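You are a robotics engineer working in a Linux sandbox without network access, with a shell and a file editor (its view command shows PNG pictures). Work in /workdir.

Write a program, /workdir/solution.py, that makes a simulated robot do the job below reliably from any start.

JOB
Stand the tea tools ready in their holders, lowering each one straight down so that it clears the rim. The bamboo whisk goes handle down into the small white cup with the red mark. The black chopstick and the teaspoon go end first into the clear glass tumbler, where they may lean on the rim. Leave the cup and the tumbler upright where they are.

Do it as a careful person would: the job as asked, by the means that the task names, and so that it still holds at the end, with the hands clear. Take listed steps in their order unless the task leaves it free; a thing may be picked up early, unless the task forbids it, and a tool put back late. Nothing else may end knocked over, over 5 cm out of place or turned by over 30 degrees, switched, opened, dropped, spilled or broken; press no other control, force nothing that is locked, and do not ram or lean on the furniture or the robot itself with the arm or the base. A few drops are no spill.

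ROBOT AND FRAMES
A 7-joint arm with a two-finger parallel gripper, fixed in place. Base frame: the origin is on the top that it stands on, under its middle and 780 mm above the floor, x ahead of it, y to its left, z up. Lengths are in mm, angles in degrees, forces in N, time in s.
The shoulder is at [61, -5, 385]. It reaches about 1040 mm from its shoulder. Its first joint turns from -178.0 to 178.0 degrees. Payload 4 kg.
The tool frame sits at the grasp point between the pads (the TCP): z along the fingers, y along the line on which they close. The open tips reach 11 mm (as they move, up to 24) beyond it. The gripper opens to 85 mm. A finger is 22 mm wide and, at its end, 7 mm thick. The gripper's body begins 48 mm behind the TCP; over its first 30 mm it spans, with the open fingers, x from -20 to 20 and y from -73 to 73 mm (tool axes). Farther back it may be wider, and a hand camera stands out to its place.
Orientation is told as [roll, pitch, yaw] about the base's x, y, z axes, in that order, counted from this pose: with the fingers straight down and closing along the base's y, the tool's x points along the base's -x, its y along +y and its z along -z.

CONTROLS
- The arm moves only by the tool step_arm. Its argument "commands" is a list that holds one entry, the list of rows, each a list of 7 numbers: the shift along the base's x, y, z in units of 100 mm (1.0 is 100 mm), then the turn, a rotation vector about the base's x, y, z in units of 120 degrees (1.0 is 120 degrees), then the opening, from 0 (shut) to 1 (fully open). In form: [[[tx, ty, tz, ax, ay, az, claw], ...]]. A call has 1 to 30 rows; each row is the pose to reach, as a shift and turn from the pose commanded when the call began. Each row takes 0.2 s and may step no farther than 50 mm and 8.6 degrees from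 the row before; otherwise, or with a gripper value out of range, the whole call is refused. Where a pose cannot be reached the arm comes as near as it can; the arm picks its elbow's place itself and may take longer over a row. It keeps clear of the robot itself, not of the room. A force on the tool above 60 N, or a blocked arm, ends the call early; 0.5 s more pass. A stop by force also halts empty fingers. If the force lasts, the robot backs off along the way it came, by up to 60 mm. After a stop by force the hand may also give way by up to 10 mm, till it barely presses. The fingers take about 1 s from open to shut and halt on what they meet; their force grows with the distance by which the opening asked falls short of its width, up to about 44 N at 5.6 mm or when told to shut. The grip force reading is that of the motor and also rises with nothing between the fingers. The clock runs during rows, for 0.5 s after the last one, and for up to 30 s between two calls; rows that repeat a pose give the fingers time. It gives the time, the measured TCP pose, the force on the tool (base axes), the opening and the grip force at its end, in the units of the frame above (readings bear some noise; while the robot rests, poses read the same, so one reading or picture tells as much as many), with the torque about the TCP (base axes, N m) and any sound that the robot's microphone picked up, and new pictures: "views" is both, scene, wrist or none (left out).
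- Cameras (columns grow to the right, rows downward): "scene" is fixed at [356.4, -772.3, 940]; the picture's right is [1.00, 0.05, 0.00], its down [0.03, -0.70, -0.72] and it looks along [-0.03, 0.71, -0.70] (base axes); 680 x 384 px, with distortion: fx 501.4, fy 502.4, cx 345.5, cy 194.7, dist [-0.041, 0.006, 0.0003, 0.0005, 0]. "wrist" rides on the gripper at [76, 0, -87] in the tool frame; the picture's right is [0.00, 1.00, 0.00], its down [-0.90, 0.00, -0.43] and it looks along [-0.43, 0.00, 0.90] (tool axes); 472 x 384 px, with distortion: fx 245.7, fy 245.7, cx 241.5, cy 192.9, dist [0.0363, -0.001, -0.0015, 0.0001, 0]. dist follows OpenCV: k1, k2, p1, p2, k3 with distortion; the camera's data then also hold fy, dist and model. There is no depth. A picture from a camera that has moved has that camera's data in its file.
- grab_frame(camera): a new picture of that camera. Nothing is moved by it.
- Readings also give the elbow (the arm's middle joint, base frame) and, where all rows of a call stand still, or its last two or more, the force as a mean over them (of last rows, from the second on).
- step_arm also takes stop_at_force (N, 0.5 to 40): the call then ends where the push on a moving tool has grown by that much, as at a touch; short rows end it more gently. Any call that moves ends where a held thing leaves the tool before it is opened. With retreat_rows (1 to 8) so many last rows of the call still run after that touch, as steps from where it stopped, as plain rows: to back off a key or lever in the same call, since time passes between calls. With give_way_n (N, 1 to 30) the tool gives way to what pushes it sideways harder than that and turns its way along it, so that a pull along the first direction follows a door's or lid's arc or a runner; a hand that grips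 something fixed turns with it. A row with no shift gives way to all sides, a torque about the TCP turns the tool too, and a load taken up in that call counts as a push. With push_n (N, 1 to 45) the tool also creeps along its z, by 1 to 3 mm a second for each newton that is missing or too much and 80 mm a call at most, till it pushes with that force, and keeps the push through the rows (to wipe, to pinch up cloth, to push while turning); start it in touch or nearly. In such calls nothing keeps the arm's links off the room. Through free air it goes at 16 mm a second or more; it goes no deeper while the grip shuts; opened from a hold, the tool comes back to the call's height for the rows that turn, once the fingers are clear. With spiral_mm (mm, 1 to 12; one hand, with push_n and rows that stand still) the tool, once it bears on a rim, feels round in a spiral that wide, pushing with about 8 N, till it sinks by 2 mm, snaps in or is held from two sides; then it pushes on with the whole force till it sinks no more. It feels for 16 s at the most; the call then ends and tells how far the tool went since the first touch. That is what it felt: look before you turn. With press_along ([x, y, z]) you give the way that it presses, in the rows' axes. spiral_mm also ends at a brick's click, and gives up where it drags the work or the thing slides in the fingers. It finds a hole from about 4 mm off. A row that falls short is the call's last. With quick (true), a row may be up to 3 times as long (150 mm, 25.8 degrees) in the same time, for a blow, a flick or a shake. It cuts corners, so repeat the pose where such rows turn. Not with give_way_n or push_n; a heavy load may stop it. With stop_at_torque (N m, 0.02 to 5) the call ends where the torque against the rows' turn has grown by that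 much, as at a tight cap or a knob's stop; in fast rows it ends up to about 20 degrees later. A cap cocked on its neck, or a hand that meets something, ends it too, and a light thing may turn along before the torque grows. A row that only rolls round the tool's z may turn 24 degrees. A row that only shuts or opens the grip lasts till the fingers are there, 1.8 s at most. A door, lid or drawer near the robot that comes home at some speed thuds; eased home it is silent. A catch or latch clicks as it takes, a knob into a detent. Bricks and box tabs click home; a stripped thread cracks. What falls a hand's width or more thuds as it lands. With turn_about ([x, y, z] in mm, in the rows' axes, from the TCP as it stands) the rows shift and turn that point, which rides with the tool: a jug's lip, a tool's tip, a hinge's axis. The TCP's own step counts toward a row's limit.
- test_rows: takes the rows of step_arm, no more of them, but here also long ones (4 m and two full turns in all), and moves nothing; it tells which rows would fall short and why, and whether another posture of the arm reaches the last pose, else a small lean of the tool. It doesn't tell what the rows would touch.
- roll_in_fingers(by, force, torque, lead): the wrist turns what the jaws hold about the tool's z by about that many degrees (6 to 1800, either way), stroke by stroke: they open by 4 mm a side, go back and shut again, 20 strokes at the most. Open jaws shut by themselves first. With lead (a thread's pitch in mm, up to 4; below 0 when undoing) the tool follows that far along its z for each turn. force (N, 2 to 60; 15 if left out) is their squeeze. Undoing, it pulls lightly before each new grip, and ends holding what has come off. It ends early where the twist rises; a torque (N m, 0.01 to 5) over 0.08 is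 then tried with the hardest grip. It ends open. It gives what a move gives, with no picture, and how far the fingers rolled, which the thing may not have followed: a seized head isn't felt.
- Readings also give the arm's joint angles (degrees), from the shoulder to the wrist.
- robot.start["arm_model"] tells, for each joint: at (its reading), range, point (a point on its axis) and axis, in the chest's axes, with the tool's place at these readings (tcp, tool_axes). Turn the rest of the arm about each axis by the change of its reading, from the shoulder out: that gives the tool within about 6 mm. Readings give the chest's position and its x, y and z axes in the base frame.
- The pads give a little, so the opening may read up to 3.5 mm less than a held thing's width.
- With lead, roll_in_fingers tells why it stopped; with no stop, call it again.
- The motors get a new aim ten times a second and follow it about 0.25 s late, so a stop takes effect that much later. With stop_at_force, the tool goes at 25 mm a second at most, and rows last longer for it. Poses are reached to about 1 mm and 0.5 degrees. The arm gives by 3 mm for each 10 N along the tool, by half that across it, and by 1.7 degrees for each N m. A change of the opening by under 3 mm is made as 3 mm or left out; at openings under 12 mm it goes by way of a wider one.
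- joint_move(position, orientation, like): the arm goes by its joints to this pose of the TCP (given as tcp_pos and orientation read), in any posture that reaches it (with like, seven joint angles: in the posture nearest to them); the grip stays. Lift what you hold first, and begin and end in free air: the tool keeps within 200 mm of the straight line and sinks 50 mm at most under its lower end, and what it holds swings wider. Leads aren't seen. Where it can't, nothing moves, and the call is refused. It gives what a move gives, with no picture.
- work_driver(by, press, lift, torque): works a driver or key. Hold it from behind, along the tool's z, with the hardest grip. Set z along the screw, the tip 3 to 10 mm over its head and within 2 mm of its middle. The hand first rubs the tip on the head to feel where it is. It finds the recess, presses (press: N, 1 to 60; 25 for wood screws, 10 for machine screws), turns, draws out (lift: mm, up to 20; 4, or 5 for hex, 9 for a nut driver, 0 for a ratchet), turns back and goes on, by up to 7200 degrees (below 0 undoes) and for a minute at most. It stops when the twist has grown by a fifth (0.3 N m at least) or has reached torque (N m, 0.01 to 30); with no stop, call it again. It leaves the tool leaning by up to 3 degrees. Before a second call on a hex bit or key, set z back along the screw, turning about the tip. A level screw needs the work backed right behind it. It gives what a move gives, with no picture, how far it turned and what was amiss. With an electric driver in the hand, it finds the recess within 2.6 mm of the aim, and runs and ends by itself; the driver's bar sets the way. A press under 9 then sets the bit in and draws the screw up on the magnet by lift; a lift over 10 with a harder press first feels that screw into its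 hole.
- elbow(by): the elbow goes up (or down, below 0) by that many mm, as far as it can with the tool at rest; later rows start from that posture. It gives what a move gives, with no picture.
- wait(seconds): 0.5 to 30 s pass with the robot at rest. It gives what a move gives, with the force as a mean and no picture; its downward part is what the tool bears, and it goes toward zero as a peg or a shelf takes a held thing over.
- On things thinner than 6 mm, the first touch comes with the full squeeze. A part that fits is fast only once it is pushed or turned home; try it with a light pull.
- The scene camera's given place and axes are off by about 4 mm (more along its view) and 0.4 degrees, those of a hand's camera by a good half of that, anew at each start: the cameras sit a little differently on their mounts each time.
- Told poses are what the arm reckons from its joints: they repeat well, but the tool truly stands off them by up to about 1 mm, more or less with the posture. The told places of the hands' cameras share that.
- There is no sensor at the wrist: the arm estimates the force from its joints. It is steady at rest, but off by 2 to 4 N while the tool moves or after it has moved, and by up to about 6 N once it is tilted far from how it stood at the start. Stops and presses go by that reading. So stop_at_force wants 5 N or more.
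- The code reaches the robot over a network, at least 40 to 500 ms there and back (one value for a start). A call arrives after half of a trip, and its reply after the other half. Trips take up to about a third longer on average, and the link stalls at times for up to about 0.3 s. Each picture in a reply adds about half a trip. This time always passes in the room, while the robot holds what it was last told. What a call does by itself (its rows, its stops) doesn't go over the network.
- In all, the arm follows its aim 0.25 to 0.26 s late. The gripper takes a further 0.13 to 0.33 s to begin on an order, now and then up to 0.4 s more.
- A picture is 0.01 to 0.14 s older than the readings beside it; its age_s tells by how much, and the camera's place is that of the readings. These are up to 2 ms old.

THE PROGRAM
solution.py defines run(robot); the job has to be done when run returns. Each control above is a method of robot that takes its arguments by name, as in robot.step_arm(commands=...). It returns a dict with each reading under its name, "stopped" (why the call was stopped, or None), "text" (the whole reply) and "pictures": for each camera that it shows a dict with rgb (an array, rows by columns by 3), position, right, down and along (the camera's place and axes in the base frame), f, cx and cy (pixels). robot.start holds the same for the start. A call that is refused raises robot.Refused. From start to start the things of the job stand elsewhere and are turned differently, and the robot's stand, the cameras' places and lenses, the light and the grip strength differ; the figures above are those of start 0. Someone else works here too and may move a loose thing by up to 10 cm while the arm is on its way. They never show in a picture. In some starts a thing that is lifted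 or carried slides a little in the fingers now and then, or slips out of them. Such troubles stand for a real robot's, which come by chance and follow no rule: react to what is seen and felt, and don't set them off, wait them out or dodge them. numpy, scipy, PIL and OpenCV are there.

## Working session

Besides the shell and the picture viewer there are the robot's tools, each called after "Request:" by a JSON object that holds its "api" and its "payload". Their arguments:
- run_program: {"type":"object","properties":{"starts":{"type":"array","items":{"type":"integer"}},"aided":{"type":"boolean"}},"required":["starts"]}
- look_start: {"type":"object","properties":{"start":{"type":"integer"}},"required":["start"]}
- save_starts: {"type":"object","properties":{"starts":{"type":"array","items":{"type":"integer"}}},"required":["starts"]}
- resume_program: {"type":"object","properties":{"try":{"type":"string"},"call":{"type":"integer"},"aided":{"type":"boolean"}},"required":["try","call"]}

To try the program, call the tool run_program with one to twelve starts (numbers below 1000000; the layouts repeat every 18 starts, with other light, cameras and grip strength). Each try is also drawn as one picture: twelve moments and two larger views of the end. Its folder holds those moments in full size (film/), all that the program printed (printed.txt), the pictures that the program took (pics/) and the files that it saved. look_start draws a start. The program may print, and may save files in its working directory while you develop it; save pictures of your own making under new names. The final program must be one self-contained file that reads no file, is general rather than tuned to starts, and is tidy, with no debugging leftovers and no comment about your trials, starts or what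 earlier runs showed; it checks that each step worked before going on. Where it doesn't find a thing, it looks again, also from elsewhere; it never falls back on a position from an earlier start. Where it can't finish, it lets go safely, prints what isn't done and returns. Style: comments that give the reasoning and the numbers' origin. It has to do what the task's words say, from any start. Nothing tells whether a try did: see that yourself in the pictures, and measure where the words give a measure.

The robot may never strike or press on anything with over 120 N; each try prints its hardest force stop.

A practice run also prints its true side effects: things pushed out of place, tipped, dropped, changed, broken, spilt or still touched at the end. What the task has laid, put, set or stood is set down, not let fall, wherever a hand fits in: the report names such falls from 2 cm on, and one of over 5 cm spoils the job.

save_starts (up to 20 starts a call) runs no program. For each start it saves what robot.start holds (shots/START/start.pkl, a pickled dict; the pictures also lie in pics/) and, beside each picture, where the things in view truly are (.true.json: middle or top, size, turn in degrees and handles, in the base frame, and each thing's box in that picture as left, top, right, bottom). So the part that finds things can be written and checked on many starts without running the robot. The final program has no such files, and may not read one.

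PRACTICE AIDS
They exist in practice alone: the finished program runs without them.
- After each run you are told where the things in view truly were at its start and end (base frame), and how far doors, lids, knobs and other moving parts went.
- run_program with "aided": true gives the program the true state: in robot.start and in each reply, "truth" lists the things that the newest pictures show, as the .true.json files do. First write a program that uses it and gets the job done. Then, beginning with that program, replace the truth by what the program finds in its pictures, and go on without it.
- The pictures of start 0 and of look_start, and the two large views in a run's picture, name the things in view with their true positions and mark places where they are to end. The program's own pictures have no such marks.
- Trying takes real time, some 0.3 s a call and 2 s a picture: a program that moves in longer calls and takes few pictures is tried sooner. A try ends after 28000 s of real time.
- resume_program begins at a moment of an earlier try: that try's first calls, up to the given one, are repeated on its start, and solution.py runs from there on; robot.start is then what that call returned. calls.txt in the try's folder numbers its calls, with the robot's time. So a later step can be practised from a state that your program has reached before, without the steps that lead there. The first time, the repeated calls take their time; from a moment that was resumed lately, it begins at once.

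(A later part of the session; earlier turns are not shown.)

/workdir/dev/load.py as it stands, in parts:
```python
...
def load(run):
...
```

View /workdir/dev/v.png

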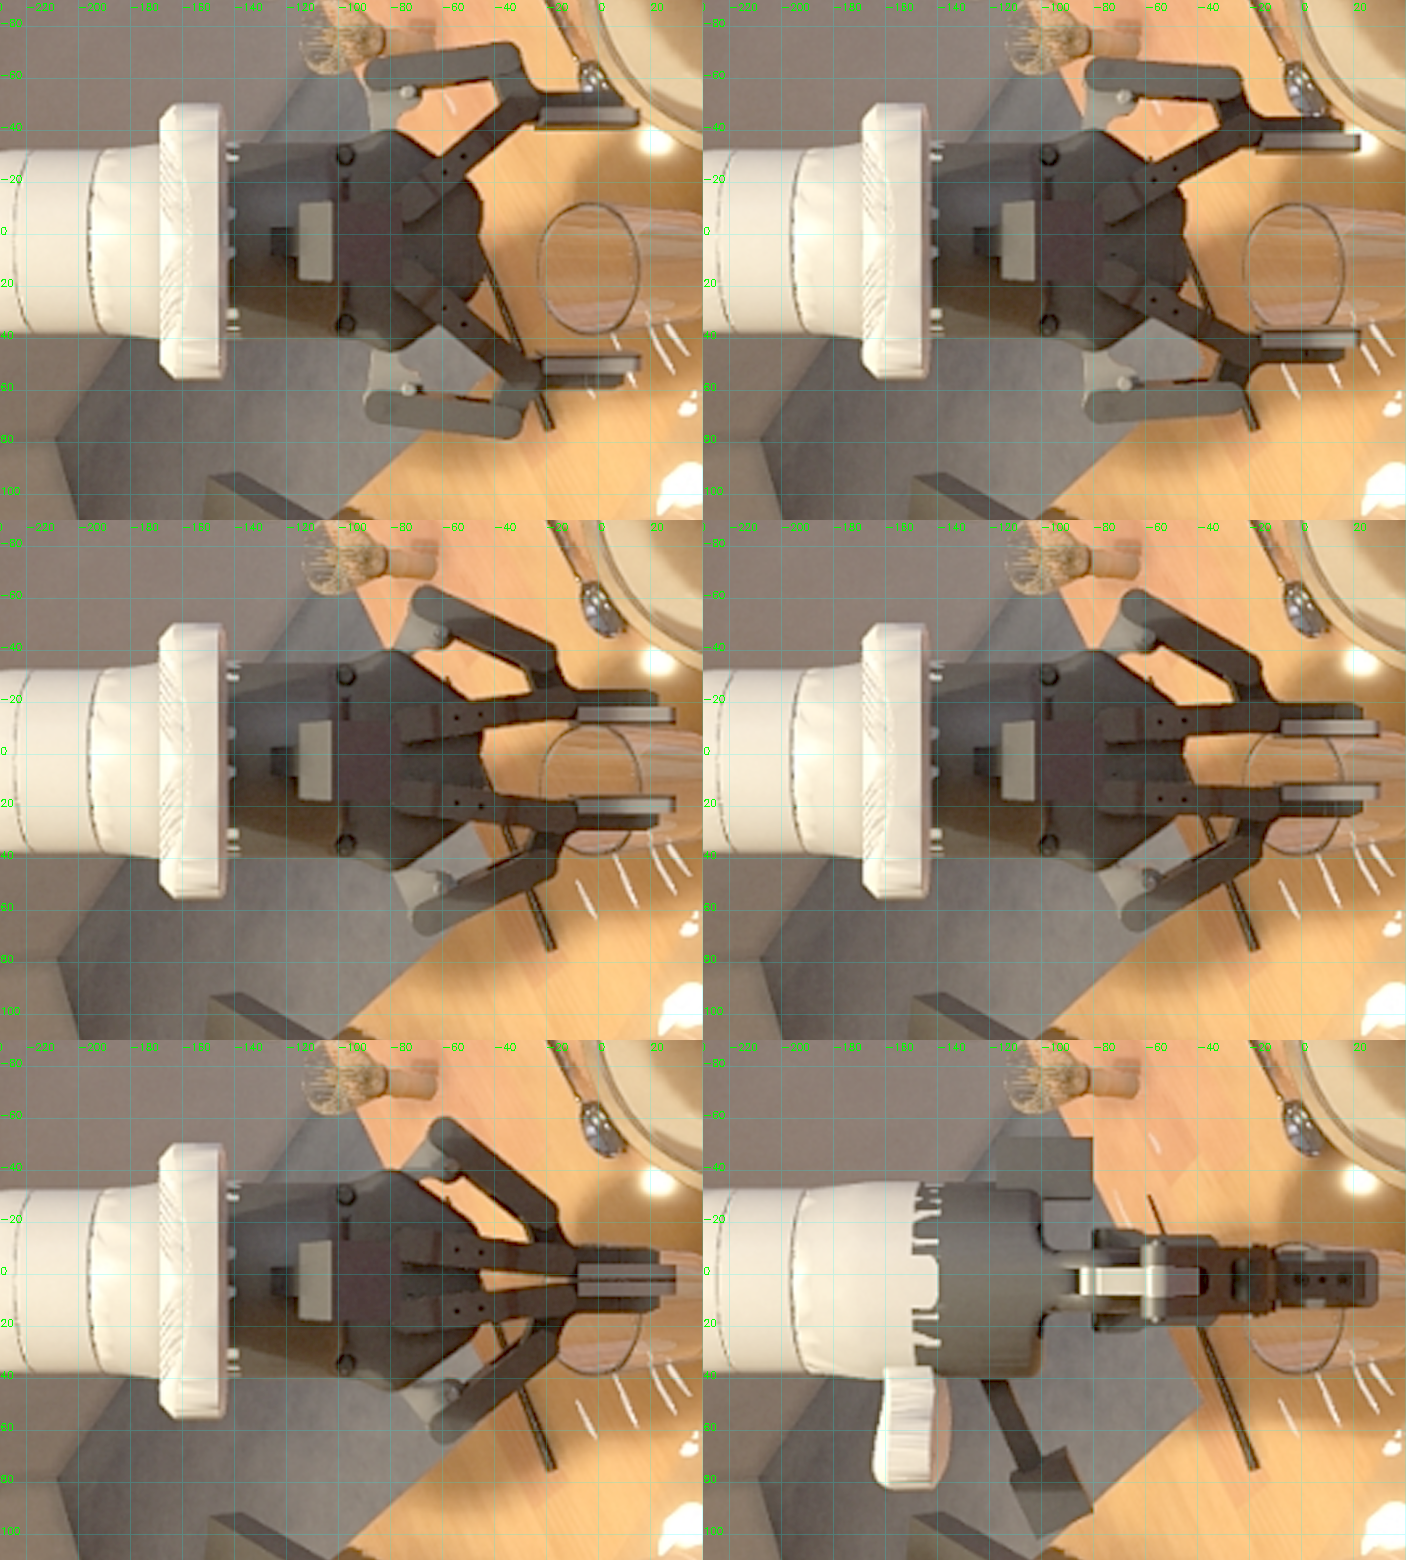

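```bash
cd /workdir && mkdir -p old && cp -r src old/src1 && cp dev/stub.py old/stub1.py && python3 - <<'EOF'
import pickle
s=pickle.load(open('shots/0/start.pkl','rb'))
print(s['arm_model']); print(s.keys())
for i in range(18):
    s=pickle.load(open(f'shots/{i}/start.pkl','rb')); print(i,s['tcp_pos'],s['orientation'],s['joint angles'],s['arm_model']['point'][1],round(s['pictures']['wrist']['f']),s['pictures']['wrist']['rgb'].shape)
EOF
```

```text
{'at': [11.8, 28.43, -25.86, 100.47, 14.77, 54.47, 136.41], 'range': [[-175.0, 175.0], [-126.0, 126.0], [-175.0, 175.0], [2.0, 145.0], [-175.0, 175.0], [-117.0, 117.0], [-175.0, 175.0]], 'point': [[60.0, 0.0, -128.3], [61.1, -5.3, 0.0], [160.4, 9.0, 185.1], [254.9, 34.6, 371.4], [374.1, 156.7, 251.6], [436.5, 216.3, 190.1], [436.3, 216.4, 22.6]], 'axis': [[0.0, 0.0, 1.0], [-0.2045, 0.9789, 0.0], [-0.466, -0.0974, -0.8794], [-0.5596, 0.8024, 0.2076], [-0.5893, -0.5613, 0.5811], [-0.6897, 0.7241, 0.0001], [0.0, -0.0001, 1.0]], 'slides': [False, False, False, False, False, False, False], 'tcp': [436.3, 216.4, -119.5], 'tool_axes': [[-1.0, -0.0002, 0.0], [-0.0002, 1.0, 0.0001], [0.0, 0.0001, -1.0]]}
dict_keys(['stopped', 'text', 'time', 'tcp_pos', 'orientation', 'contact_force', 'torque', 'opening', 'gripper_force', 'joint angles', 'elbow', 'chest position', 'chest axes', 'pictures', 'arm_model'])
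0 [436.3, 216.3, 265.1] [0.0, 0.0, 0.0] [11.8, 28.4, -25.9, 100.5, 14.8, 54.5, 136.4] [61.1, -5.3, 0.0] 246 (384, 472, 3)
1 [426.0, -345.8, 289.7] [-0.1, 0.0, 0.0] [-39.1, 32.0, 7.0, 85.1, -4.1, 63.2, -133.0] [56.6, -4.2, 0.0] 246 (384, 472, 3)
2 [353.9, 238.7, 293.1] [0.0, 0.0, 0.0] [27.5, 18.0, -14.6, 108.4, 5.5, 54.3, 135.4] [62.5, -4.8, 0.0] 246 (384, 472, 3)
3 [483.1, 62.2, 306.5] [0.0, 0.0, 0.0] [-32.2, 37.6, -65.8, 97.1, 36.5, 69.7, 137.4] [57.1, -4.5, 0.0] 246 (384, 472, 3)
4 [284.4, -463.1, 287.7] [0.0, 0.0, 0.0] [-62.2, 33.5, 3.4, 82.7, -2.1, 63.9, -114.0] [55.2, -2.5, 0.0] 246 (384, 472, 3)
5 [414.0, -298.8, 325.2] [0.0, 0.0, 0.0] [-33.2, 24.9, 10.5, 90.1, -4.8, 65.4, -135.3] [57.1, -4.5, 0.0] 246 (384, 472, 3)
6 [424.4, -340.2, 275.0] [-0.1, -0.1, 0.0] [-40.5, 32.2, 4.3, 87.6, -2.7, 60.2, -134.5] [56.5, -4.1, 0.0] 246 (384, 472, 3)
7 [543.8, -13.5, 263.2] [0.0, -0.1, 0.0] [-33.9, 44.2, -56.7, 90.2, 39.2, 67.2, 149.0] [57.0, -4.5, 0.0] 246 (384, 472, 3)
8 [465.4, 192.2, 331.9] [0.0, -0.1, 0.0] [-0.9, 28.1, -39.6, 91.0, 18.9, 67.8, 137.5] [59.9, -5.4, 0.0] 246 (384, 472, 3)
9 [517.4, -166.8, 301.2] [0.0, -0.1, 0.0] [5.8, 33.3, 42.1, 88.5, -23.6, 67.3, -139.2] [60.5, -5.3, 0.0] 246 (384, 472, 3)
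10 [548.1, -83.0, 229.9] [0.0, -0.1, 0.1] [16.8, 40.7, 44.0, 92.7, -31.6, 59.6, -143.3] [61.6, -5.1, 0.0] 246 (384, 472, 3)
11 [349.1, -316.0, 275.7] [0.0, 0.0, 0.0] [-44.1, 24.1, 5.1, 101.6, -2.6, 54.4, -129.7] [56.3, -3.9, 0.0] 246 (384, 472, 3)
12 [490.9, 122.4, 230.8] [0.0, 0.0, 0.0] [-12.1, 37.9, -43.3, 100.0, 31.1, 54.7, 136.3] [58.9, -5.3, 0.0] 246 (384, 472, 3)
13 [354.5, 259.6, 277.0] [0.0, 0.1, 0.1] [31.6, 20.9, -12.6, 107.4, 5.6, 52.4, 133.2] [62.8, -4.6, 0.0] 246 (384, 472, 3)
14 [323.5, 331.0, 281.9] [0.0, 0.0, 0.1] [44.6, 23.7, -9.2, 101.5, 4.5, 55.2, 124.4] [63.8, -3.8, 0.0] 246 (384, 472, 3)
15 [423.0, 381.3, 233.9] [0.0, 0.0, 0.0] [43.9, 38.8, -4.0, 84.1, 3.0, 57.2, 131.3] [63.7, -3.9, 0.0] 246 (384, 472, 3)
16 [560.2, -28.6, 274.6] [0.0, -0.1, 0.0] [26.4, 39.6, 51.0, 88.2, -32.4, 67.8, -149.4] [62.4, -4.8, 0.0] 246 (384, 472, 3)
17 [413.5, 352.5, 273.8] [0.0, 0.0, 0.0] [39.1, 33.1, -9.1, 87.0, 5.7, 60.4, 130.5] [63.4, -4.2, 0.0] 246 (384, 472, 3)
```

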